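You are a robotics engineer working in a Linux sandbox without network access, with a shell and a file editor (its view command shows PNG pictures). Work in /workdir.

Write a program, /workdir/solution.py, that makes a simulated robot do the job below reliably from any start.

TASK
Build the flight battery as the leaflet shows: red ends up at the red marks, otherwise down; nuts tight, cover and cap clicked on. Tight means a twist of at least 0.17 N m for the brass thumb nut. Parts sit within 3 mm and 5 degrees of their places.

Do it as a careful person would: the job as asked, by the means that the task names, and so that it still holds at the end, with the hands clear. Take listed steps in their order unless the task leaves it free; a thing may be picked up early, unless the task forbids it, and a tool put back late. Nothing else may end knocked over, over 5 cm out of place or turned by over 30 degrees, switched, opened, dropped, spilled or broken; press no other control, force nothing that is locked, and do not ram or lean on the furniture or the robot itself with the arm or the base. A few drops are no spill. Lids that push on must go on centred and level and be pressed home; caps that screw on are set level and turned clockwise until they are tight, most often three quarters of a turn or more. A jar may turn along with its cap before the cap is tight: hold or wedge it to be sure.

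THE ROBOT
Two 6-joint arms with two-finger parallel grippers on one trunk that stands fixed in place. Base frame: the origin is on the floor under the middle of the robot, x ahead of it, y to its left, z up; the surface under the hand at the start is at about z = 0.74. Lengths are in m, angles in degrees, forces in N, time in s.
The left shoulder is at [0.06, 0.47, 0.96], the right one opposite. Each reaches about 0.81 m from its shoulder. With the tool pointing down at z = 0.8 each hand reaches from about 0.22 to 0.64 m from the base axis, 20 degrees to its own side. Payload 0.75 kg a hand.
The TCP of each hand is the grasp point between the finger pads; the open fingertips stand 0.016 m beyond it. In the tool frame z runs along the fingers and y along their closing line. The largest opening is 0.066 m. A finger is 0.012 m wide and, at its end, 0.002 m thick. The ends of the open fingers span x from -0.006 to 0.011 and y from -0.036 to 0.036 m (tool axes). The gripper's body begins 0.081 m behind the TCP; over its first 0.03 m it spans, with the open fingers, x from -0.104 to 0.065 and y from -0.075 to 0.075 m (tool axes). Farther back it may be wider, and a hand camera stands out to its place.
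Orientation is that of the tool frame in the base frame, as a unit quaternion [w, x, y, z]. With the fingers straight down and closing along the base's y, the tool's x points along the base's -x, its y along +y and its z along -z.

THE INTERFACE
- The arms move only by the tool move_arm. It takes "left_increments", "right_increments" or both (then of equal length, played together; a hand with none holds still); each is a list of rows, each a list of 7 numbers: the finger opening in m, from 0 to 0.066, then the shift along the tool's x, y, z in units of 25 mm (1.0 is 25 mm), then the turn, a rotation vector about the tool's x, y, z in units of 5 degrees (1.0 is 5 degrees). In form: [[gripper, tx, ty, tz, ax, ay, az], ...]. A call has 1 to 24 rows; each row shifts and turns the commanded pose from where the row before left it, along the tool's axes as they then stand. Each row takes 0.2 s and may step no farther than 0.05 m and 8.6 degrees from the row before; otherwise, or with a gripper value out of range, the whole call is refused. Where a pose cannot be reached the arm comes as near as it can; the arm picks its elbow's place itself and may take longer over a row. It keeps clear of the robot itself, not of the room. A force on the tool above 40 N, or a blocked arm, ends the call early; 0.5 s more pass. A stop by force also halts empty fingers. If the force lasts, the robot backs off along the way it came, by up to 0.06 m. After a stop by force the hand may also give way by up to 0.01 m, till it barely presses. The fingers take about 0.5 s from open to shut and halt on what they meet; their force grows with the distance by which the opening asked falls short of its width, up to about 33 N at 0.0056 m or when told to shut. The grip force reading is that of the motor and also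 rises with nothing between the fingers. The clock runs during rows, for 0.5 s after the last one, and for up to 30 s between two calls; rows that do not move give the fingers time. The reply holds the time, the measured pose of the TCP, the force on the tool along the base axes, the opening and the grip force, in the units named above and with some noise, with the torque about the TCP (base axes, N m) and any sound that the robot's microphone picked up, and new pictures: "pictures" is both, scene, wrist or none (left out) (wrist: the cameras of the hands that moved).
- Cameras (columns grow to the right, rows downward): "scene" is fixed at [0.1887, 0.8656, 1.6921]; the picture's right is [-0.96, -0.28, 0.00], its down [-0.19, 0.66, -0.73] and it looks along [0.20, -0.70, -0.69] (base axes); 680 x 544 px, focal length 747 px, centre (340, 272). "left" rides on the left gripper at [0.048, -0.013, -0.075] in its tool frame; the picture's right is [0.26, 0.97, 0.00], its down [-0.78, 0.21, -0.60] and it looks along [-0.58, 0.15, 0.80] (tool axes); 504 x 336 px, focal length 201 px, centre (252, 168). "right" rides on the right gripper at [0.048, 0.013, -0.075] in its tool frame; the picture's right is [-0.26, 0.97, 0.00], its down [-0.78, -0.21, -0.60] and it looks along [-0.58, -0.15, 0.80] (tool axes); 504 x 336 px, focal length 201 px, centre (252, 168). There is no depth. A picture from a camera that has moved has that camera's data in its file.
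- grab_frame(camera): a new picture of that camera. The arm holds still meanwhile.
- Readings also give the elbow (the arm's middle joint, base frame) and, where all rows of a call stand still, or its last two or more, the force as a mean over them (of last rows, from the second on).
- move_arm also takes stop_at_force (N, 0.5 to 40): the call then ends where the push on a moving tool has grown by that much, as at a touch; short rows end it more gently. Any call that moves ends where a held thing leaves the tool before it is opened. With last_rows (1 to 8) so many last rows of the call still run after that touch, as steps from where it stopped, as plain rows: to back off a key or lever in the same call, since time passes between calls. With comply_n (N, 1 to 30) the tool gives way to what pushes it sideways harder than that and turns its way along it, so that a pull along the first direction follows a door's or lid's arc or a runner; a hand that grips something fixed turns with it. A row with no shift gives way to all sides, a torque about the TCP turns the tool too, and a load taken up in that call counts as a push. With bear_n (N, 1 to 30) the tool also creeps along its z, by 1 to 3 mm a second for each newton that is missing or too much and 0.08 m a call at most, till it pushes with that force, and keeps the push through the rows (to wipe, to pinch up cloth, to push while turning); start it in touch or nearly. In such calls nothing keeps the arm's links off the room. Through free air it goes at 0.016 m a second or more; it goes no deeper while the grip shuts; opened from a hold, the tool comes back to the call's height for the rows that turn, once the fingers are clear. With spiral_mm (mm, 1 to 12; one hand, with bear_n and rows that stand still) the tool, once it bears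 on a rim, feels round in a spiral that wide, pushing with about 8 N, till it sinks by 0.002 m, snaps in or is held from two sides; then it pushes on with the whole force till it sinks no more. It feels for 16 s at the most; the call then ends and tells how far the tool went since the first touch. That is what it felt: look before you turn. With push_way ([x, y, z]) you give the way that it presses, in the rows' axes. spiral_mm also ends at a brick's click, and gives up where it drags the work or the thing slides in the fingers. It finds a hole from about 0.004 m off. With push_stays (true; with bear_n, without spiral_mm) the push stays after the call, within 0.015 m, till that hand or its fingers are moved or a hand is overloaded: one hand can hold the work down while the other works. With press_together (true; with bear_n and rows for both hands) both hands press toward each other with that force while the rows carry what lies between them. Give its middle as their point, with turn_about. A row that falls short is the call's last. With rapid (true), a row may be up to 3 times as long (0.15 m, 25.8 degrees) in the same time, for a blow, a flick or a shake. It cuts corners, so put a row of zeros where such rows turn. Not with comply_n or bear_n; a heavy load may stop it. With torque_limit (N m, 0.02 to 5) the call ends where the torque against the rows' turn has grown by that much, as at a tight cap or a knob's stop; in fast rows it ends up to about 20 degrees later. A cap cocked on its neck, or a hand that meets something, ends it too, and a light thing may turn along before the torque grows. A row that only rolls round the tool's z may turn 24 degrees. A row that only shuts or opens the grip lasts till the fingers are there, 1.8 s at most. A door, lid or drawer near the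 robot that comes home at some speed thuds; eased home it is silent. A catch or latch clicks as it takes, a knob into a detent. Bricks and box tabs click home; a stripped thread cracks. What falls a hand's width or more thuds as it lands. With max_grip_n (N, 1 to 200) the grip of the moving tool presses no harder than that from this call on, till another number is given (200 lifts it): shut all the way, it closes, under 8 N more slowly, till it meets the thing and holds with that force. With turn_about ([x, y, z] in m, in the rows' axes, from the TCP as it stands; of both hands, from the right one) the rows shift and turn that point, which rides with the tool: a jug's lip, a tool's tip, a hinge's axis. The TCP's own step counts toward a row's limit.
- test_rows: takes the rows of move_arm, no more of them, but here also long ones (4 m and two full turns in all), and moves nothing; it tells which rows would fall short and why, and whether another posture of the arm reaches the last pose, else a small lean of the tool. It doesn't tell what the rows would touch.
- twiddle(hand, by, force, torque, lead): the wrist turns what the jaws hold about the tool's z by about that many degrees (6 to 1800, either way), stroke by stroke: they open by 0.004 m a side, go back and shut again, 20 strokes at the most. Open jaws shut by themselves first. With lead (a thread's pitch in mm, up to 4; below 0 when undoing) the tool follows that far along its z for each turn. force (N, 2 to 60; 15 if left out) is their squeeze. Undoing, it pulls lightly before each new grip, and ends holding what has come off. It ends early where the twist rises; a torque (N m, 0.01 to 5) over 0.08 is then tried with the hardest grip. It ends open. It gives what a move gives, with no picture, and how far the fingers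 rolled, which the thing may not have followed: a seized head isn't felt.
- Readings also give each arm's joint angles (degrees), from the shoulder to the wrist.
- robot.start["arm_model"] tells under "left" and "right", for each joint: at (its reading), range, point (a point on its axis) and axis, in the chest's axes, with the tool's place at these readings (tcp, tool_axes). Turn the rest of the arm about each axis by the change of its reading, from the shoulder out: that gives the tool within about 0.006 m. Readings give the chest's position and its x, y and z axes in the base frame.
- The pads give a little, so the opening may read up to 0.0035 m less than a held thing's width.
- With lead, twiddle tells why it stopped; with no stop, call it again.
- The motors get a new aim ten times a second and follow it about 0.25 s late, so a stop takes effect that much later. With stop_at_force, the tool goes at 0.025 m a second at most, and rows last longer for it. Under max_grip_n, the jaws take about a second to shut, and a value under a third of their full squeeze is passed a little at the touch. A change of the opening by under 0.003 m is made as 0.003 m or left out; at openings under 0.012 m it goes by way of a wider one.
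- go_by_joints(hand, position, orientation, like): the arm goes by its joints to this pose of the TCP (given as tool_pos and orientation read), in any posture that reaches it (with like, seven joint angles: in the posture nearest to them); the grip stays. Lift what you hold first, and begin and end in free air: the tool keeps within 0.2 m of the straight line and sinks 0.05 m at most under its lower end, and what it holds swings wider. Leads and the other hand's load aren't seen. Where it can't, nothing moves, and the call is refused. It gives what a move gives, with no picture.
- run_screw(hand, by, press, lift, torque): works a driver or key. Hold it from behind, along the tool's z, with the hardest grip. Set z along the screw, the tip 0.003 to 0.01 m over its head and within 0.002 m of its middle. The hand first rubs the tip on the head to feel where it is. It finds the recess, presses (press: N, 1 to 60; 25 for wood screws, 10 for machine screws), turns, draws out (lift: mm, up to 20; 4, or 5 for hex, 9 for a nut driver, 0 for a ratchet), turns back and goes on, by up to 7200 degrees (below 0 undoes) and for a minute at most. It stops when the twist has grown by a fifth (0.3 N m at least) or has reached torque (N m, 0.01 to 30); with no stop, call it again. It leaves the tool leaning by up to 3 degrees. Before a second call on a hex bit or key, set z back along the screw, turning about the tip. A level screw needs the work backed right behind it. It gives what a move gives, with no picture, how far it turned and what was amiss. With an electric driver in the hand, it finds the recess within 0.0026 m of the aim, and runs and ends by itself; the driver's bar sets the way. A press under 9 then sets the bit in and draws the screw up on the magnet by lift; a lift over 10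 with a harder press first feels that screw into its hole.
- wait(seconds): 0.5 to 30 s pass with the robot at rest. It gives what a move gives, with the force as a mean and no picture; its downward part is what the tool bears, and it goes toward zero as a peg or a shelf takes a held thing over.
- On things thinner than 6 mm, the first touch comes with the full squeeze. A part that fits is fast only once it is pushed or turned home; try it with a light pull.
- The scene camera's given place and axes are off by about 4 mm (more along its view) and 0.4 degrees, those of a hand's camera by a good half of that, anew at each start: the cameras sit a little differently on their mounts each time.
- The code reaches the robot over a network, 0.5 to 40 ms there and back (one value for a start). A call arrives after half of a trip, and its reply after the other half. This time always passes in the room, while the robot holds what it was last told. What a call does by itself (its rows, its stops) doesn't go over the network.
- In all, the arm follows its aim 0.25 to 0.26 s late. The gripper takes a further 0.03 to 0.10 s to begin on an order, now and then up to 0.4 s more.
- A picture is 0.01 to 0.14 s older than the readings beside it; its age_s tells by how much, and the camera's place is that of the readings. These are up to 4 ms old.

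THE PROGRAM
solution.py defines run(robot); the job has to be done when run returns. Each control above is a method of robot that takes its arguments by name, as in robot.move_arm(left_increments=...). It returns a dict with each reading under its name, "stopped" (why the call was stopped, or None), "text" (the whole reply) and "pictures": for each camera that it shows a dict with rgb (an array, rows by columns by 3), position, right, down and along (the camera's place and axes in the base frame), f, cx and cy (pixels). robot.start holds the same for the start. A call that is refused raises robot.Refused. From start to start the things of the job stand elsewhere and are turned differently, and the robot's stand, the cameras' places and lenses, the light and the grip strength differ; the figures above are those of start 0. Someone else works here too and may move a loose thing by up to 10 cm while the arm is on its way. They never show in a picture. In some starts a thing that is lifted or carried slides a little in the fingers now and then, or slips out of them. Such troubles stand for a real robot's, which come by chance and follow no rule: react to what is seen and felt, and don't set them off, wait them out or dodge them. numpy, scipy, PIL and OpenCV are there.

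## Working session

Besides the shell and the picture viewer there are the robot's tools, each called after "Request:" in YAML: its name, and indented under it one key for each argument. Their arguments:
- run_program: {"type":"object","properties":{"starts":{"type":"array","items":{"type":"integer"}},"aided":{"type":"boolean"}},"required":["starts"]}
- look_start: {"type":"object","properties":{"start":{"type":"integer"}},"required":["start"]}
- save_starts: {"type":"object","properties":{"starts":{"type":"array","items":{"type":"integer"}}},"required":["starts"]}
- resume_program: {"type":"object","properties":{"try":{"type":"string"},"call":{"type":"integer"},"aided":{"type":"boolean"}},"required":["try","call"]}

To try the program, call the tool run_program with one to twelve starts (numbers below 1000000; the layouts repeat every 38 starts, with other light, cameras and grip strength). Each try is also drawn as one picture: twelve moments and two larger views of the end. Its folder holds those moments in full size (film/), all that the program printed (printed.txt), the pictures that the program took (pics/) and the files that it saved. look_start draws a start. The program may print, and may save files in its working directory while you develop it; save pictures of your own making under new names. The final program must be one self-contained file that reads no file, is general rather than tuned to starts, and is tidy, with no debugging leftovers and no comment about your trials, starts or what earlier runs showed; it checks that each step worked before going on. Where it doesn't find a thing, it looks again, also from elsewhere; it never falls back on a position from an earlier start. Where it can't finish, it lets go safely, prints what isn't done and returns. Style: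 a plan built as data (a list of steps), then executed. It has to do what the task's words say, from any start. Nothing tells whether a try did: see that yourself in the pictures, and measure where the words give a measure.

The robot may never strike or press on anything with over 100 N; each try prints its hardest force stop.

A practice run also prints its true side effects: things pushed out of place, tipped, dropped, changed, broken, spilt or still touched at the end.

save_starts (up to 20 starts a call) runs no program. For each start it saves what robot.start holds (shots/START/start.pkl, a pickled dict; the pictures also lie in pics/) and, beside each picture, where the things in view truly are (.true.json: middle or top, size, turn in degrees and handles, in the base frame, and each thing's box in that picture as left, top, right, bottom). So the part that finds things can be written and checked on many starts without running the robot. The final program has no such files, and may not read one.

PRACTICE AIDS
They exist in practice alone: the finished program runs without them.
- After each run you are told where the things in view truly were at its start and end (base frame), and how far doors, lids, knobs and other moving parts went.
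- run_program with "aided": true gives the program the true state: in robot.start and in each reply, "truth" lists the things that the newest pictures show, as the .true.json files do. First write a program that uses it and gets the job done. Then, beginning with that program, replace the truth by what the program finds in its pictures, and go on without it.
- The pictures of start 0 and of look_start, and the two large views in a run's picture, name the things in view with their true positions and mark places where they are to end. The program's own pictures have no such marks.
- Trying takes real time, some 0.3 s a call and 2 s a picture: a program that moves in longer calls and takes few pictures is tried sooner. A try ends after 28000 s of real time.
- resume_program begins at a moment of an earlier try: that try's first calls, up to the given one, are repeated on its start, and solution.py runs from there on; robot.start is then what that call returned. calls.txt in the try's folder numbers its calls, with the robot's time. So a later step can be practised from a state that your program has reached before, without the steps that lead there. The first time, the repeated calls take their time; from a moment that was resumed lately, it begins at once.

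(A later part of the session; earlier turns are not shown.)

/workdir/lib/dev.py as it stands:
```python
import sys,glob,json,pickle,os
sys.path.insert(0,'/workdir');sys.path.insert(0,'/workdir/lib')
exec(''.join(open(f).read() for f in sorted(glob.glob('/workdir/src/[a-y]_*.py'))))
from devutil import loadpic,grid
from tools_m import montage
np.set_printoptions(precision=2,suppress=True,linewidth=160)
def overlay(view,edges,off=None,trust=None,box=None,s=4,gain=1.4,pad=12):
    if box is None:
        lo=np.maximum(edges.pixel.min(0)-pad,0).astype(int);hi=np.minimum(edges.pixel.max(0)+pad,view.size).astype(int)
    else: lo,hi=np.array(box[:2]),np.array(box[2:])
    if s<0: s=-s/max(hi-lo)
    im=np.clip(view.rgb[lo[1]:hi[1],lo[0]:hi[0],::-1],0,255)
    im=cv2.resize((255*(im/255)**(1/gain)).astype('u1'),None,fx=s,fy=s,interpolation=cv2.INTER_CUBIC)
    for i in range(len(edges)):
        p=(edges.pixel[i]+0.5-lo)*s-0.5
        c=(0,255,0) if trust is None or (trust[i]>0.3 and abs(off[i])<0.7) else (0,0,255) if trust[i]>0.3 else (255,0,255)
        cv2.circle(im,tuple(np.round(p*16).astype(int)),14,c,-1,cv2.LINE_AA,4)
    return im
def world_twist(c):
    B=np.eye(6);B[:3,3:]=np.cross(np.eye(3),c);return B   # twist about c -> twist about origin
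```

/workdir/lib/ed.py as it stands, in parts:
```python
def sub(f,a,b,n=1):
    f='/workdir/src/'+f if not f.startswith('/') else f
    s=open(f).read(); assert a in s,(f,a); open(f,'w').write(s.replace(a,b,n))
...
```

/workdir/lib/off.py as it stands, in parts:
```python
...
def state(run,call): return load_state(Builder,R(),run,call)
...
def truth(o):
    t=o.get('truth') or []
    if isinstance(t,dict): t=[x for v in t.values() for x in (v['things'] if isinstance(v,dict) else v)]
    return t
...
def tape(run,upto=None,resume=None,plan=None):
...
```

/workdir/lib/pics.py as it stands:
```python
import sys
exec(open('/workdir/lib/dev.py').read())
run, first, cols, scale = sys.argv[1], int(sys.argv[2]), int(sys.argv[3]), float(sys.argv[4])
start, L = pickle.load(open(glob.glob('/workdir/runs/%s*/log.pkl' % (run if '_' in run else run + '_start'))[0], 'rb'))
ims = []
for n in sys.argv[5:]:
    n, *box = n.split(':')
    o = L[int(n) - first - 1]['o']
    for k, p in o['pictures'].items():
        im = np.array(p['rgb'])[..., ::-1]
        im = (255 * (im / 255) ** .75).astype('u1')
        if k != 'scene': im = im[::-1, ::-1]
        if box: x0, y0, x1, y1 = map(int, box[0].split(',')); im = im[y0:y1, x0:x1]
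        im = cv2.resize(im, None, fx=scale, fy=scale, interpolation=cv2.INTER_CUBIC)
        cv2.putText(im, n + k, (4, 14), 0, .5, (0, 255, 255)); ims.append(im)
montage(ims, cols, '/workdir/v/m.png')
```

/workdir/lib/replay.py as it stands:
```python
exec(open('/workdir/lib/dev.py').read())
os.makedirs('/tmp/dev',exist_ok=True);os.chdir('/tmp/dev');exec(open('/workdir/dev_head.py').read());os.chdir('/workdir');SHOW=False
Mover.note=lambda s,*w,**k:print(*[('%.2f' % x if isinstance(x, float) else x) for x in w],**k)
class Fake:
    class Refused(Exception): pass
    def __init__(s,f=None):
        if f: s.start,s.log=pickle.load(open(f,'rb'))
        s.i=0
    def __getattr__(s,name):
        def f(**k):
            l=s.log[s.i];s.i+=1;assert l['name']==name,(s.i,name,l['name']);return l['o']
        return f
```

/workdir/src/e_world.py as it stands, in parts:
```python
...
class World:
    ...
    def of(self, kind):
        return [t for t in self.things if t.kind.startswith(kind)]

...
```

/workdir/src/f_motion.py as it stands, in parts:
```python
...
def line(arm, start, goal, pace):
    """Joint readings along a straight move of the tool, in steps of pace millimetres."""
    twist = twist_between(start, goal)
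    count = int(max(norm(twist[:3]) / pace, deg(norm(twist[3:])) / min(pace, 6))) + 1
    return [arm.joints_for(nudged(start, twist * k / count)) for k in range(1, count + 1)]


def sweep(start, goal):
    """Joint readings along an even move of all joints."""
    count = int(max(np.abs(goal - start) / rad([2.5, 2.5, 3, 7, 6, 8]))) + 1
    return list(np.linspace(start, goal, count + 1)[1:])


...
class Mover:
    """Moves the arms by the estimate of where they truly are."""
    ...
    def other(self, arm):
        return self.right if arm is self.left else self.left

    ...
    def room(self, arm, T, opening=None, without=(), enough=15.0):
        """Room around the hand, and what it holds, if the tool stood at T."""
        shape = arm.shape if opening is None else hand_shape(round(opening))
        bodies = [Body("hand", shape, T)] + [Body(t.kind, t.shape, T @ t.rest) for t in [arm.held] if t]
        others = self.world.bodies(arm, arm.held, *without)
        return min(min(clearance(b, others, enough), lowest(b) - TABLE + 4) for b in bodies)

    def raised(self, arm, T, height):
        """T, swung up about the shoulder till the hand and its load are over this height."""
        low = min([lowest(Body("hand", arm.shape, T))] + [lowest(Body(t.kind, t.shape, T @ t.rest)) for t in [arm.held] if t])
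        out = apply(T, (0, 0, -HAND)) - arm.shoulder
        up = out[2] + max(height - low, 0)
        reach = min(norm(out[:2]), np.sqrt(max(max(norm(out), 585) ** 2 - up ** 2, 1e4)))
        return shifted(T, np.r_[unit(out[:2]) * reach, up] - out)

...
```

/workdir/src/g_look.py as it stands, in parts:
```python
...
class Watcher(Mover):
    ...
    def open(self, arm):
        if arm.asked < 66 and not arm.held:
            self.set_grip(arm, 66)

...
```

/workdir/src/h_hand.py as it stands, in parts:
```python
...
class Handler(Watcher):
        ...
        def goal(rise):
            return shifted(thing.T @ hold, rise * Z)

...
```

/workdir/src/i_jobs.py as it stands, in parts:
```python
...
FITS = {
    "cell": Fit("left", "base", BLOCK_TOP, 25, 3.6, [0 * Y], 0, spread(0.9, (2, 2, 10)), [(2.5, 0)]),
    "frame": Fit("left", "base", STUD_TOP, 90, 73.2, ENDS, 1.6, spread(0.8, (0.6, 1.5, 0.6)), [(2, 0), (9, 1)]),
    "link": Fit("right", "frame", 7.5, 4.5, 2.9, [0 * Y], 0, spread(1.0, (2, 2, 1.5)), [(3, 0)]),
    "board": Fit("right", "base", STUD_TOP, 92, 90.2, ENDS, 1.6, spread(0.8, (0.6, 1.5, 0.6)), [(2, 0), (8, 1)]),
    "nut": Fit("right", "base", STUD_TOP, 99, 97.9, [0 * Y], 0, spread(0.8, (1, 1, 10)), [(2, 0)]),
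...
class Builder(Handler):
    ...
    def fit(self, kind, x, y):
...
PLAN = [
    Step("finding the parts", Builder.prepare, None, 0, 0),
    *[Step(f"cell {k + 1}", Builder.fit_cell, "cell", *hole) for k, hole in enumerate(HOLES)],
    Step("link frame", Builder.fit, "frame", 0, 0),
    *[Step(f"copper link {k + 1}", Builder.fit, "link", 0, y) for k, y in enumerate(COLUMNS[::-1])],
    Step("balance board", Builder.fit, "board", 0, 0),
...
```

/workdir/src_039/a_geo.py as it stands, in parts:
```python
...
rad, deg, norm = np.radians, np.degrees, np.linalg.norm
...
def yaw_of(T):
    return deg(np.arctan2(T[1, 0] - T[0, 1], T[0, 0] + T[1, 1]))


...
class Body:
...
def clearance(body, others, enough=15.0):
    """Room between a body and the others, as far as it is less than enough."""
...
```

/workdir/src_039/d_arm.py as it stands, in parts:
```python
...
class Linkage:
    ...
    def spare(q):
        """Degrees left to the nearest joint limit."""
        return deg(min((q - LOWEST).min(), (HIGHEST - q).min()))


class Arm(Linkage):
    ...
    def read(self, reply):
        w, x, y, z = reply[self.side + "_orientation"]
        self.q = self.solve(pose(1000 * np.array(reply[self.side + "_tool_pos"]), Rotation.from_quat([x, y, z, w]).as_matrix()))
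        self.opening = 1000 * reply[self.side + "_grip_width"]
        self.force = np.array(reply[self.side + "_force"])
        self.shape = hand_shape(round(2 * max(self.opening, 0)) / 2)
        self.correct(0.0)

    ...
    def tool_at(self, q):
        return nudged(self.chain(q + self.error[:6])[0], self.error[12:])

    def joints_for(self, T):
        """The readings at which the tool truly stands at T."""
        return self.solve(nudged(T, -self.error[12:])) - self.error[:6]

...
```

```bash
cd /workdir && sed -n '/^72[0-9] /,/^745 /p' runs/040_start3/notes.txt | cut -c1-200 | head -50; cat lib/calls.py; cat lib/layouts.py | head -30; python3 - <<'E'
exec(open('/workdir/lib/off.py').read())
for f in sorted(glob.glob('runs/0[34]*/log.pkl'))[-30:]:
    st,L=pickle.load(open(f,'rb'))
    for l in L[::5]:
        t=[t for t in truth(l['o']) if 'leaflet' in t['name'] and 'battery' in t['name']]
        if t: print(f,t[0]); break
E
```

```text
721 watch right base True 0.84; 721 watch left base True 0.89; 721 nut 0.00 [True, None] 0.91 None [-0.13 -0.    0.21] [-0.04 -0.09  0.01]
721 settle 0 -8.82 721 [ 0.16 -0.57  0.   -0.12  0.22  0.16]
722 feel [-0.12  0.19 -2.42] [ 0.16  0.09 -0.09]
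722 depths -2.42
722 STATE entered
723 lower [-0.44 -0.1   0.26] [ 0.25 -0.13 -0.21]
723 STATE lowered
727 seated nut [True, True] 0.95 0.95 [[ 0.5  -0.18  0.38]] [-0.01 -0.14  0.01]
727 STATE right thumb nut
728 stroke 25 92 -20
731 gauge True 0.97 [  0.43 -63.04  98.21] [ 0.27  0.34 90.85]
733 gauge True 0.84 [  0.47 -62.8   98.21] [ 0.14  0.38 91.01]
733 settle 0 12.05 733 [ 0.48  1.95 12.05  0.53 -0.25 -0.09]
734 settle 1 2.43 734 [ 2.75  0.72  2.43  0.29 -0.54 -0.57]
735 settle 2 -3.97 735 [-1.16 -0.72 -3.97 -0.14  0.44 -0.02]
736 settle 3 6.48 736 [ 0.81  0.5   6.48  0.19 -0.28  0.3 ]
737 settle 4 -5.20 737 [-0.88 -0.88 -5.2  -0.22  0.44 -0.28]
738 TROUBLE running the right nut down the fingers missed the nut
738 stroke 25 92 -20
741 gauge True 0.97 [  0.93 -62.69  98.04] [ 0.64  0.36 91.03]
743 gauge True 0.92 [  0.58 -62.41  97.8 ] [ 0.57  0.35 91.05]
743 settle 0 2.81 743 [-0.39  0.37  2.81  0.43 -0.16 -0.18]
745 turned -20.42 22.40 None [0.23, -0.01, 0.14] [-0.54  0.95  0.59  0.36  0.13 -0.39] []
import sys
exec(open('lib/dev.py').read())
run, first = sys.argv[1], int(sys.argv[2])
start, L = pickle.load(open(glob.glob('runs/%s*/log.pkl' % (run if '_' in run else run + '_start'))[0], 'rb'))
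side = sys.argv[3]
for n in range(int(sys.argv[4]), int(sys.argv[5]) + 1):
    l = L[n - first - 1]; o = l['o']
    if l['name'] == 'grab_frame': continue
    K = Linkage((60, 470 if side == 'left' else -470, 960))
    w, x, y, z = o[side + '_orientation']
    q = K.solve(pose(1000 * np.array(o[side + '_tool_pos']), Rotation.from_quat([x, y, z, w]).as_matrix()))
    aim = l['aims'][side == 'right']
    print(n, l['name'], len(l['args'].get(side + '_increments', [])), 't', o['time_s'], 'pos', 1000 * np.array(o[side + '_tool_pos']), 'lag', deg(q - aim), 'F', o[side + '_force'], 'M', o[side+'_wrist_torque'], 'w', o[side + '_grip_width'], o['stopped'], o.get('sound', ''))
    if len(sys.argv) > 6: print('   ', [x for x in o['text'].split('\n') if not x.startswith(('left_', 'right_', 'chest', 'time'))])
def layouts():
    out = {}
    for d in sorted(glob.glob('/workdir/shots/*'), key=lambda d: int(d.split('/')[-1])):
        n = int(d.split('/')[-1]); things = out.setdefault(n % 38, {})
        for f in glob.glob(d + '/pics/*.true.json'):
            for t in json.load(open(f))['things']:
                things[(t['name'], tuple(np.round(t['centre'], 2)))] = t
    return {n: list(t.values()) for n, t in out.items()}
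runs/035_start2/log.pkl {'name': 'battery leaflet', 'centre': [0.807, -0.017, 0.873], 'size': [0.42, 0.193, 0.265], 'yaw': -90.0, 'tilt': 0, 'foot_top_z': [0.74, 1.005]}
```

```bash
cd /workdir && python3 lib/calls.py 040_start3 0 right 728 740 | cut -c1-250; grep -h "cap" runs/040_start10/notes.txt | tail -12 | cut -c1-200; python3 lib/pics.py 040_start10 0 3 1 5 14 16 18 20 23
```

```text
728 move_arm 0 t 1245.2 pos [569.8 -87.9 907.4] lag [-0.17  2.11  1.02 -0.15  0.11  0.41] F [3.5, 2.0, -3.9] M [0.11, 0.04, -0.04] w 0.0344 None 
729 move_arm 2 t 1246.5 pos [570.2 -87.8 907.8] lag [-0.17  2.11  0.96 -0.19  0.05  0.41] F [2.8, 2.5, -3.7] M [0.11, -0.01, -0.05] w 0.0344 None 
730 move_arm 16 t 1250.3 pos [575.9 -90.2 901.1] lag [ 0.22  0.43  0.96 -0.44 -0.07  0.06] F [-13.5, -6.6, -0.2] M [-0.07, -0.07, -0.08] w 0.0344 None 
732 move_arm 8 t 1252.9 pos [575.1 -90.5 862.4] lag [-0.29  1.09  1.44 -0.36 -0.83 -0.19] F [15.6, 8.2, 1.6] M [-0.16, 0.1, -0.05] w 0.0344 None 
734 move_arm 3 t 1254.4 pos [572.8 -89.3 872. ] lag [-0.23  0.69  2.3  -0.27 -0.83 -0.72] F [-6.5, -4.4, -1.4] M [-0.06, -0.22, 0.08] w 0.0344 None 
735 move_arm 3 t 1255.5 pos [576.4 -88.  878.6] lag [-0.23  0.48  1.61 -0.27 -0.26 -0.49] F [-17.5, -9.7, -0.3] M [0.12, -0.08, 0.06] w 0.0344 None 
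736 move_arm 3 t 1256.6 pos [574.7 -89.2 868. ] lag [-0.24  0.71  2.   -0.2  -0.69  0.12] F [-9.0, -5.3, -1.3] M [0.02, -0.05, -0.13] w 0.0344 None 
737 move_arm 3 t 1257.7 pos [576.1 -87.9 879.8] lag [-0.24  0.52  1.29  0.06 -0.26 -0.48] F [-19.3, -11.0, -1.6] M [0.12, -0.09, 0.07] w 0.0344 None 
738 move_arm 2 t 1258.9 pos [576.7 -87.5 881.2] lag [-0.2   1.26 -0.5  -0.23  0.89 -0.11] F [-13.0, -8.7, 1.4] M [0.03, 0.08, 0.1] w 0.0 None 
739 move_arm 2 t 1260.4 pos [576.2 -85.2 882.7] lag [-0.08  1.22 -0.57  0.09  0.72 -0.13] F [-1.2, -0.8, 1.6] M [-0.05, 0.09, 0.03] w 0.035 None 
740 move_arm 9 t 1262.9 pos [577.8 -90.3 897.1] lag [ 0.04  1.45 -0.36 -0.33  0.63 -0.  ] F [-5.2, -3.3, 1.5] M [-0.09, 0.03, 0.01] w 0.035 None 
966 choose cap -1.02
966 fetch cap right -1.02
966 TROUBLE cap no grip suits the cap
966 choose cap -1.02
966 fetch cap right -1.02
966 TROUBLE cap no grip suits the cap
966 choose cap -1.02
966 fetch cap right -1.02
966 TROUBLE cap no grip suits the cap
966 choose cap -1.02
966 fetch cap right -1.02
966 TROUBLE cap no grip suits the cap
```

View /workdir/runs/040_start10/film.png

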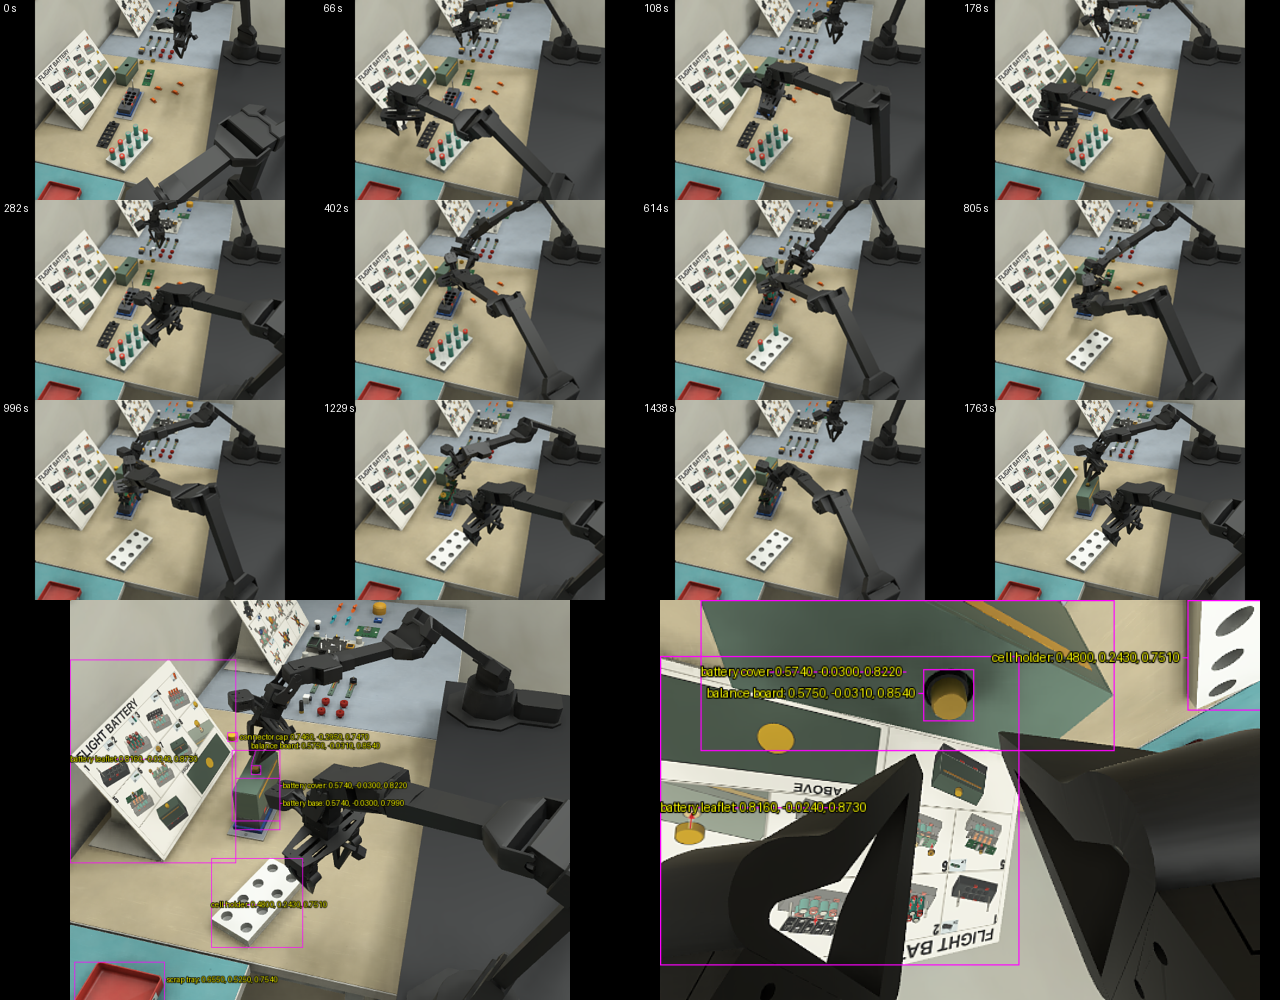

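```bash
cd /workdir && grep -n "def ease" -A4 src_039/f_motion.py; grep -h -B4 -A6 "TROUBLE cell 5" runs/040_start9/notes.txt | cut -c1-200;  grep -h -B8 -A3 "TROUBLE link frame" runs/040_start6/notes.txt | cut -c1-200; grep -h -B3 -A3 "TROUBLE cover" runs/040_start6/notes.txt | cut -c1-200;  grep -h -B3 -A8 "TROUBLE bal" runs/040_start9/notes.txt | cut -c1-200
```

```text
22:def ease(arm, T):
23-    """How comfortably an arm reaches a pose: 1 at ease, below 0 not at all."""
24-    q = arm.joints_for(T)
25-    return min(1.0, (arm.spare(q) - 3) / 12, (deg(q[2]) - 24) / 20, (deg(q[4]) - 12) / 15, (165 - abs(deg(q[3]))) / 50)
26-
201 settle 1 -1.19 201 [ 0.49 -0.77 -1.19 -0.29 -0.4   0.31]
202 at grip True 0.77 [-0.53  0.36  1.12  0.    0.01 -0.01]
203 shut 19.60 [-0.43  0.36  1.02  0.    0.01 -0.01]
204 STATE lifted
205 TROUBLE cell 5 no free way for the left hand
210 lower [ 0.98  1.63 18.  ] [-0.58 -0.21 -0.03]
211 lower [ 1.32  1.77 12.89] [-0.53 -0.45  0.04]
212 lower [1.27 1.75 7.04] [-0.48 -0.31  0.11]
213 lower [0.66 0.72 0.37] [-0.49 -0.18  0.27]
215 choose cell, red up 0.78
215 hold [ 0.    0.   62.21] 55.00
366 settle 0 -9.35 366 [ 2.45 -1.35  0.   -0.15 -0.82  0.18]
367 settle 1 -8.06 367 [ 0.97 -0.89  0.   -0.09 -0.5  -0.31]
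368 dipped [-1.47  0.66 -7.6 ]
369 settle 0 -2.32 369 [-1.16  1.   -2.32  0.17  0.32  0.04]
370 settle 1 -1.94 370 [-1.41  1.12 -1.94  0.25  0.53 -0.07]
371 settle 2 -1.94 371 [-1.34  1.03 -1.94  0.29  0.63 -0.08]
372 at grip True 0.74 [ 1.04 -1.1   2.01 -0.01 -0.01  0.  ]
373 shut 0.00 [ 1.07  1.28  2.29  0.01 -0.01  0.  ]
375 TROUBLE link frame the fingers missed the frame
379 look left [570. 180. 900.] 109 []
379 choose frame -1
379 fetch frame left 0.57
914 at grip True 0.90 [ 0.4   0.15 -0.23 -0.    0.01  0.  ]
915 shut 57.30 [ 0.19  0.29 -0.62  0.    0.    0.  ]
916 STATE lifted
916 TROUBLE cover no free way for the right hand
919 lower [ 1.3  -1.84 13.68] [-0.47 -0.26 -0.11]
920 lower [ 2.74 -1.66  8.86] [-0.27 -0.6  -0.12]
921 lower [ 1.13 -0.41  1.87] [-0.17 -0.41  0.12]
524 choose board 1.08
524 hold [ 0.    0.   20.42] 40.00
527 gone board 0.00 0.00
527 TROUBLE balance board the board is not where it was
533 look right [ 480. -240.  900.] 130 ['board']
535 look right [ 480. -240.  900.] 131 ['board']
537 look right [ 480. -240.  900.] 125 ['board']
539 look right [ 525. -300.  900.] 124 ['board']
541 look right [ 390. -180.  860.] 128 []
541 choose board 1.08
541 hold [ 0.    0.   20.22] 35.00
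544 seen 0.84 [ 443.31 -236.41  740.08]
```

```bash
cd /workdir && sed -n '/^36[0-9] /p;/^37[0-9] /p;/^38[0-9] /p' runs/040_start6/notes.txt | cut -c1-200; python3 lib/calls.py 040_start6 0 left 362 375 | cut -c1-200; python3 lib/pics.py 040_start6 0 3 1 363 365 372 379; cp v/m.png v/a.png; python3 lib/pics.py 040_start9 0 3 1 527 533 535 537 539 541
```

```text
360 seated cell, red up [True, True] 0.98 0.72 [[0.03 0.08 0.36]] [ 0.02 -0.94 -0.  ]
360 STATE cell 8
360 choose frame -1
360 fetch frame left 0.53
360 to [610. 180. 740.] 0.32
364 seen 0.71 [636.72 168.29 740.02]
366 settle 0 -9.35 366 [ 2.45 -1.35  0.   -0.15 -0.82  0.18]
367 settle 1 -8.06 367 [ 0.97 -0.89  0.   -0.09 -0.5  -0.31]
368 dipped [-1.47  0.66 -7.6 ]
369 settle 0 -2.32 369 [-1.16  1.   -2.32  0.17  0.32  0.04]
370 settle 1 -1.94 370 [-1.41  1.12 -1.94  0.25  0.53 -0.07]
371 settle 2 -1.94 371 [-1.34  1.03 -1.94  0.29  0.63 -0.08]
372 at grip True 0.74 [ 1.04 -1.1   2.01 -0.01 -0.01  0.  ]
373 shut 0.00 [ 1.07  1.28  2.29  0.01 -0.01  0.  ]
375 TROUBLE link frame the fingers missed the frame
379 look left [570. 180. 900.] 109 []
379 choose frame -1
379 fetch frame left 0.57
379 to [610. 180. 740.] 0.96
382 seen 0.98 [632.02 188.03 739.98]
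384 settle 0 -9.94 384 [ 2.93 -1.96  0.   -0.31 -0.95  0.09]
385 settle 1 -10.00 385 [-1.03 -0.18  0.   -0.05 -0.05  0.01]
386 dipped [ 0.08 -1.86 -7.89]
387 settle 0 -1.22 387 [-0.67  0.68 -1.22  0.05  0.29  0.05]
388 at grip True 0.97 [ 0.6  -0.64  1.1  -0.   -0.01 -0.  ]
389 shut 14.40 [ 0.4  -0.83  0.3  -0.   -0.   -0.  ]
362 go_by_joints 0 t 673.2 pos [558.4  15.2 876.9] lag [-0.27  1.97  1.3   0.27 -0.35 -0.56] F [3.4, -5.0, -1.0] M [0.09, 0.11, 0.07] w 0.0296 None 
363 move_arm 22 t 678.2 pos [634.5 239.8 796. ] lag [-0.28  0.78 -0.05  0.12  0.5  -0.43] F [-1.9, 0.1, 3.2] M [0.1, 0.17, 0.1] w 0.0296 None 
365 move_arm 3 t 679.5 pos [635.  239.9 781.7] lag [ 0.39  0.8   0.05 -0.34  0.31  0.68] F [-4.5, 1.8, 4.0] M [0.04, 0.09, -0.09] w 0.0296 None 
367 move_arm 3 t 680.8 pos [636.1 239.6 780.4] lag [ 0.33  1.03 -0.12  0.18  0.7   0.09] F [-2.6, 1.6, 3.3] M [0.04, 0.1, -0.12] w 0.0296 None 
368 move_arm 6 t 682.5 pos [633.3 240.2 768.8] lag [ 0.29  0.14  0.73  0.13 -0.38  0.01] F [-11.3, 4.6, 4.8] M [-0.01, -0.11, 0.06] w 0.0296 None 
369 move_arm 3 t 683.6 pos [635.9 238.6 765.6] lag [ 0.24  0.48  0.76  0.09  0.1  -0.36] F [-6.0, 2.3, 3.6] M [0.02, 0.15, 0.13] w 0.0296 None 
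370 move_arm 3 t 684.8 pos [636.1 238.5 765.2] lag [ 0.23  0.37  0.3  -0.19 -0.1   0.23] F [-3.8, 1.7, 4.8] M [-0.02, -0.16, -0.02] w 0.0296 None 
371 move_arm 3 t 685.9 pos [636.  238.6 765.2] lag [ 0.24  0.23  0.32 -0.34 -0.38  0.34] F [9.2, -1.9, 6.5] M [0.04, 0.17, -0.07] w 0.0296 None 
373 move_arm 2 t 687.2 pos [636.  241.  765.5] lag [ 0.27  0.18  0.29  0.33 -0.04  0.02] F [-9.9, 4.5, 5.0] M [-0.11, -0.15, -0.11] w 0.0 None 
374 move_arm 2 t 688.7 pos [636.5 240.7 764.9] lag [ 0.25  0.2   0.42  0.33 -0.43  0.06] F [9.4, -4.9, -1.3] M [0.05, 0.13, 0.01] w 0.03 None 
375 move_arm 7 t 690.7 pos [636.8 240.  796.7] lag [ 0.24  2.36  0.71 -0.24  0.05  0.54] F [4.3, -1.1, -4.3] M [-0.07, -0.09, -0.09] w 0.03 None 
```

View /workdir/v/a.png

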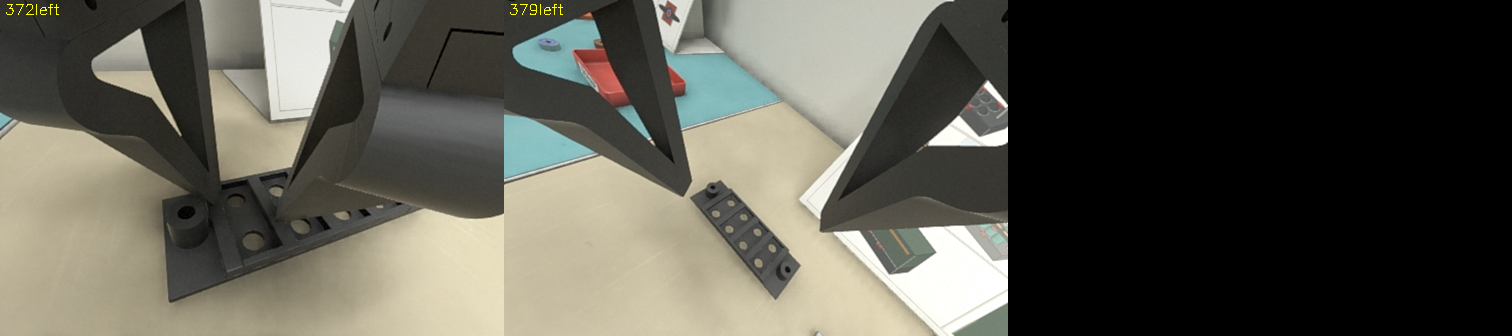

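View /workdir/v/m.png

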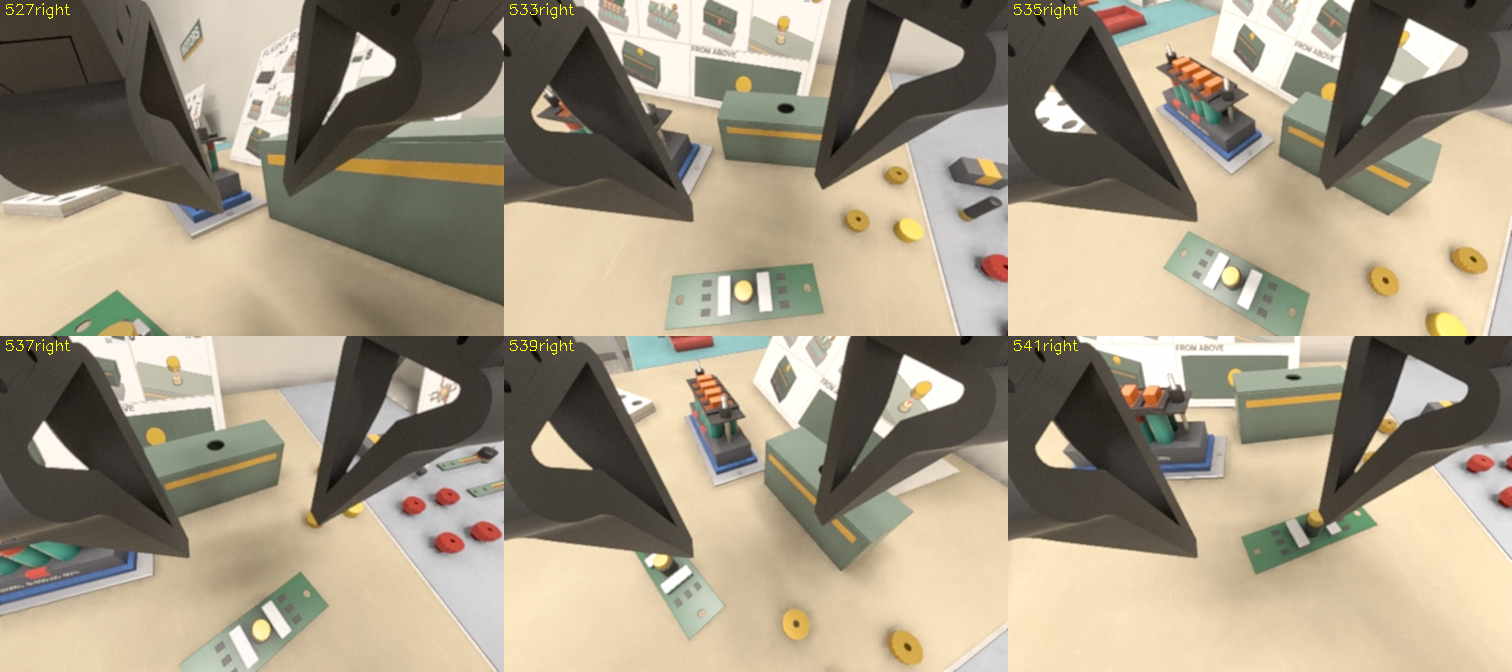

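```bash
cd /workdir && cat > t.py <<'E'
exec(open('/workdir/lib/off.py').read())
def why(run,call,side,kind,x,y):
    B=state(run,call); arm=getattr(B,side); th=arm.held; fit=FITS[kind]; sup=B.world.of(fit.on)[0]
    print(run,th.kind,th.T[:3,3],yaw_of(th.T),'tool',arm.T[:3,3],deg(arm.q))
    def rooms(T):
        bodies=[Body("hand", arm.shape, T), Body(th.kind, th.shape, T @ th.rest)]
        return [(b.kind,o.kind,round(clearance(b,[o],22),1)) for b in bodies for o in B.world.bodies(arm,th) if clearance(b,[o],22)<22]
    print(rooms(arm.T), B.room(arm,arm.T,enough=22))
    for h in (815,845,880,915,960):
        T=B.raised(arm,arm.T,h); print(h,T[:3,3],[round(B.room(arm,arm.tool_at(q),enough=22)) for q in line(arm,arm.T,T,22)],[round(arm.spare(q)) for q in line(arm,arm.T,T,22)],rooms(T))
    return B
why('040_start3',1056,'right','cover',0,0)
why('040_start6',916,'right','cover',0,0)
B=why('040_start9',204,'left','cell',0,0)
print([ (t.kind,t.T[:3,3]) for t in B.world.of('cell')])
E
python3 t.py; grep -n "^19[0-9] " runs/040_start9/notes.txt | cut -c1-200
```

```text
040_start3 cover [ 640.99 -258.88  767.59] 2.904088546726712 tool [ 642.34 -282.28  842.52] [  7.51  63.63  32.6   35.86  79.69 -90.38]
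[('cover', 'leaflet', np.float64(20.0))] 20.044923610921018
815 [ 636.74 -282.97  890.17] [22, 22, 22] [6, 8, 9] []
845 [ 631.2  -283.66  920.17] [22, 22, 22, 22] [7, 9, 11, 12] []
880 [ 622.7  -284.72  955.17] [22, 22, 22, 22, 22, 22] [7, 9, 11, 13, 14, 14] []
915 [ 611.92 -286.06  990.17] [22, 22, 22, 22, 22, 22, 22] [8, 10, 13, 15, 17, 16, 14] []
960 [ 594.47 -288.23 1035.17] [22, 22, 22, 22, 22, 22, 22, 22, 22, 22] [8, 11, 13, 15, 18, 19, 20, 18, 16, 14] []
040_start6 cover [ 629.63 -237.03  764.93] 2.386810210235025 tool [ 631.33 -260.09  841.21] [  9.86  60.21  39.67  36.27  76.53 -86.87]
[('cover', 'base', np.float64(18.0))] 17.950423403657844
815 [ 625.31 -261.09  891.79] [22, 22, 22] [10, 11, 13] []
845 [ 619.63 -262.03  921.79] [22, 22, 22, 22] [10, 12, 14, 16] []
880 [ 610.95 -263.47  956.79] [22, 22, 22, 22, 22, 22] [10, 13, 15, 16, 18, 19] []
915 [ 599.96 -265.29  991.79] [22, 22, 22, 22, 22, 22, 22] [11, 14, 16, 18, 20, 22, 21] []
960 [ 582.18 -268.23 1036.79] [22, 22, 22, 22, 22, 22, 22, 22, 22, 22] [11, 14, 16, 19, 21, 23, 24, 25, 23, 21] []
040_start9 cell, red up [396.44 219.52 773.62] 34.268934270795356 tool [403.13 221.68 847.03] [-19.91  49.93  69.12 -36.19 105.37 147.01]
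[('hand', 'cell, red down', np.float64(21.8)), ('cell, red up', 'rack', np.float64(11.8))] 11.838702916721367
815 [403.13 221.68 888.19] [22, 22] [13, 11] []
845 [403.13 221.68 918.19] [22, 22, 22, 22] [13, 11, 9, 8] []
880 [403.13 221.68 953.19] [22, 22, 22, 22, 22] [13, 11, 8, 6, 4] []
915 [403.13 221.68 988.19] [22, 22, 22, 22, 22, 22, 22] [13, 11, 9, 7, 4, 2, 0] []
960 [ 403.13  221.68 1033.19] [22, 22, 22, 22, 22, 22, 22, 22, 22] [13, 11, 9, 6, 4, 2, -1, -4, -6] []
[('cell, red up', array([410.01, 107.35, 745.99])), ('cell, red down', array([451.65, 135.32, 746.04])), ('cell, red down', array([585.87, -45.15, 750.96])), ('cell, red down', array([423.54, 176.48, 746.02])), ('cell, red down', array([561.17, -69.96, 750.97])), ('cell, red up', array([396.44, 219.52, 773.62])), ('cell, red up', array([586.7 , -70.84, 751.07])), ('cell, red up', array([561.02, -45.45, 751.03]))]
159:190 seated cell, red up [True, True] 0.98 0.95 [[ 0.39 -0.31 -0.13]] [ 0.08 -0.01 -0.01]
160:190 STATE cell 4
161:190 choose cell, red up 0.78
162:190 hold [ 0.    0.   62.21] 55.00
163:195 ends 184 181 0
164:195 seen 0.98 [395.18 218.1  745.97]
165:197 ends 121 120 0
166:197 settle 0 -11.49 197 [ 1.62 -0.78  0.   -0.39 -1.07  0.17]
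167:198 settle 1 -9.38 198 [ 0.89 -0.98  0.   -0.07 -0.49  0.42]
168:199 dipped [-1.71  2.68 -9.65]
```

```bash
cd /workdir && cat > t.py <<'E'
exec(open('/workdir/lib/off.py').read())
_route=Mover.route
def route(self,arm,goal):
    r=_route(self,arm,goal)
    if r is None:
        th=arm.held
        def rooms(T):
            bodies=[Body("hand", arm.shape, T), Body(th.kind, th.shape, T @ th.rest)]
            return [(b.kind,o.kind,int(clearance(b,[o],22))) for b in bodies for o in self.world.bodies(arm,th) if clearance(b,[o],22)<22]
        print('NO ROUTE',goal[:3,3],deg(arm.joints_for(goal)),rooms(goal),self.other(arm).T[:3,3])
        for h in (815,845,880,915,960):
            A,Bb=[self.raised(arm,T,h) for T in (arm.T,goal)]
            f=lambda p:' '.join('%d/%d'%(self.room(arm,arm.tool_at(q),enough=22),arm.spare(q)) for q in p)
            print(h,'over',f(sweep(arm.joints_for(A),arm.joints_for(Bb))[::2]),'| down',f(line(arm,Bb,goal,18)),rooms(Bb))
        raise End
    return r
Mover.route=route
Mover.note=lambda *a,**k:None
import re
for run,call,step in (('040_start3',1056,'cover'),('040_start6',916,'cover'),('040_start9',204,'cell 5')):
    sts=[(int(l.split()[0]),l.split('STATE ')[1].strip()) for l in open('runs/%s/notes.txt'%run) if ' STATE ' in l]
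    names=[s.name for s in PLAN]; k=names.index(step)
    c=[c for c,n in sts if n==names[k-1]][0]
    tape(run,call+10,c,PLAN[k:])
E
python3 t.py
```

```text
NO ROUTE [569.43 -56.71 952.84] [ 30.91  63.93  10.9   29.91  82.9  -56.13] [('cover', 'board', 5)] [327.86 330.21 980.88]
815 over 22/8 3/7 0/2 -7/-1 -2/-5 | down 4/-8 [('cover', 'board', 5)]
845 over 22/11 11/7 3/2 -4/-1 0/-5 | down 4/-8 [('cover', 'board', 5)]
880 over 22/11 22/7 21/2 4/-1 6/-5 | down 4/-8 [('cover', 'board', 7)]
915 over 22/11 22/7 22/2 22/-1 22/-5 | down 22/-8 16/-8 4/-8 []
960 over 22/11 22/7 22/2 22/-1 22/-5 | down 22/-8 22/-8 22/-8 21/-8 4/-8 []

NO ROUTE [572.22 -59.63 953.85] [ 30.59  63.7   11.29  30.17  83.73 -53.6 ] [('cover', 'board', 5)] [328.86 330.79 982.68]
815 over 22/11 -7/10 -3/6 -2/0 -2/-4 | down 4/-7 [('cover', 'board', 5)]
845 over 22/14 -1/12 4/6 -6/0 0/-4 | down 4/-7 [('cover', 'board', 5)]
880 over 22/17 22/12 14/6 5/0 6/-4 | down 4/-7 [('cover', 'board', 8)]
915 over 22/17 22/12 22/6 22/0 22/-4 | down 22/-7 17/-7 4/-7 []
960 over 22/17 22/12 22/6 22/0 22/-4 | down 22/-7 22/-7 22/-7 21/-7 4/-7 []

NO ROUTE [578.9  -17.19 878.98] [-47.78  53.15  56.16  48.32  27.21 -55.92] [('hand', 'base', 19), ('cell, red up', 'cell, red down', 4), ('cell, red up', 'cell, red up', 14)] [ 507.16 -123.84  847.82]
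815 over 22/13 12/20 13/20 18/20 15/19 14/19 14/18 16/18 11/17 8/17 4/16 4/16 4/15 | down 4/14 [('cell, red up', 'cell, red down', 4), ('cell, red up', 'cell, red up', 14)]
845 over 22/11 22/17 22/23 19/22 22/22 22/21 22/21 22/20 22/19 21/19 11/18 14/18 | down 10/16 4/15 4/14 []
880 over 22/7 22/14 22/21 22/25 22/24 22/23 22/23 22/22 22/21 22/21 4/20 22/19 | down 22/19 22/18 14/17 4/16 4/14 []
915 over 22/3 22/10 22/18 22/25 22/25 22/25 22/24 22/23 22/23 21/22 22/21 | down 22/20 22/20 22/19 22/18 16/17 4/16 4/14 []
960 over 22/-2 22/5 22/14 22/22 22/26 22/26 22/25 22/24 22/23 22/22 | down 22/22 22/22 22/21 22/21 22/20 22/19 19/17 4/16 4/14 []
```

```bash
cd /workdir && cat lib/ed.py; python3 - <<'E'
import re,glob,collections
import numpy as np
D=collections.defaultdict(list)
for f in glob.glob('runs/0[34][09]_*/notes.txt'):
    txt=open(f).read().replace(']\n [','] [')
    for m in re.finditer(r'(\d+) seated (.*?) \[(\w+), (\w+)\] (\S+) (\S+) \[\[(.*?)\]\] \[(.*?)\]',txt):
        p=np.array(re.sub(r'[\[\]]',' ',m[7]).split(),float).reshape(-1,3); a=np.array(m[8].split(),float)
        D[m[2].split(',')[0]].append((f.split('/')[1],m[1],m[3],m[4],m[5],m[6],np.linalg.norm(p[:,:2],axis=1).max(),p[:,2].max(),p[:,2].min(),np.abs(a).max()))
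for k,v in D.items():
    A=np.array([x[6:] for x in v]); print(k,len(v),'xy',A[:,0].max().round(1),'z',A[:,1].max().round(1),A[:,2].min().round(1),'ang',A[:,3].max().round(1),collections.Counter(x[2:4] for x in v))
    for x in v:
        if x[6]>2 or x[7]>1.5 or x[9]>3 or 'True' not in x[2:4]: print('   ',x[:6],np.round(x[6:],1))
E
```

```text
def sub(f,a,b,n=1):
    f='/workdir/src/'+f if not f.startswith('/') else f
    s=open(f).read(); assert a in s,(f,a); open(f,'w').write(s.replace(a,b,n))
def between(f,a,b,new):
    """Replace from the start of a up to (not including) b; b=None: to the end."""
    f='/workdir/src/'+f if not f.startswith('/') else f
    s=open(f).read(); i=s.index(a); j=len(s) if b is None else s.index(b,i+1)
    open(f,'w').write(s[:i]+new+s[j:])
cell 95 xy 0.9 z 1.2 -1.0 ang 1.0 Counter({('True', 'True'): 80, ('True', 'None'): 13, ('True', 'False'): 2})
frame 11 xy 0.8 z 0.6 -0.1 ang 0.4 Counter({('True', 'True'): 11})
link 44 xy 1.9 z 0.1 -0.7 ang 1.3 Counter({('True', 'True'): 44})
board 11 xy 1.3 z 1.3 0.4 ang 0.4 Counter({('True', 'True'): 11})
nut 19 xy 1.0 z 1.0 0.0 ang 0.5 Counter({('True', 'True'): 17, ('False', 'True'): 2})
cover 17 xy 1.3 z 2.2 0.2 ang 0.9 Counter({('True', 'True'): 17})
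    ('040_start12', '928', 'True', 'True', '0.93', '0.75') [1.3 2.2 1.7 0.8]
    ('040_start10', '953', 'True', 'True', '0.95', '0.82') [1.2 1.8 1.7 0.9]
    ('039_start0', '852', 'True', 'True', '0.89', '0.83') [0.9 1.6 1.6 0.6]
    ('040_start3', '1099', 'True', 'True', '0.96', '0.78') [0.8 1.9 1.6 0.4]
    ('039_start1', '880', 'True', 'True', '0.92', '0.82') [0.8 1.9 1.9 0.1]
    ('040_start6', '964', 'True', 'True', '0.97', '0.75') [0.4 1.5 1.4 0.6]
    ('040_start9', '978', 'True', 'True', '0.97', '0.65') [0.5 1.8 1.7 0.3]
cap 6 xy 0.7 z 0.1 -0.2 ang 0.8 Counter({('True', 'True'): 6})
```

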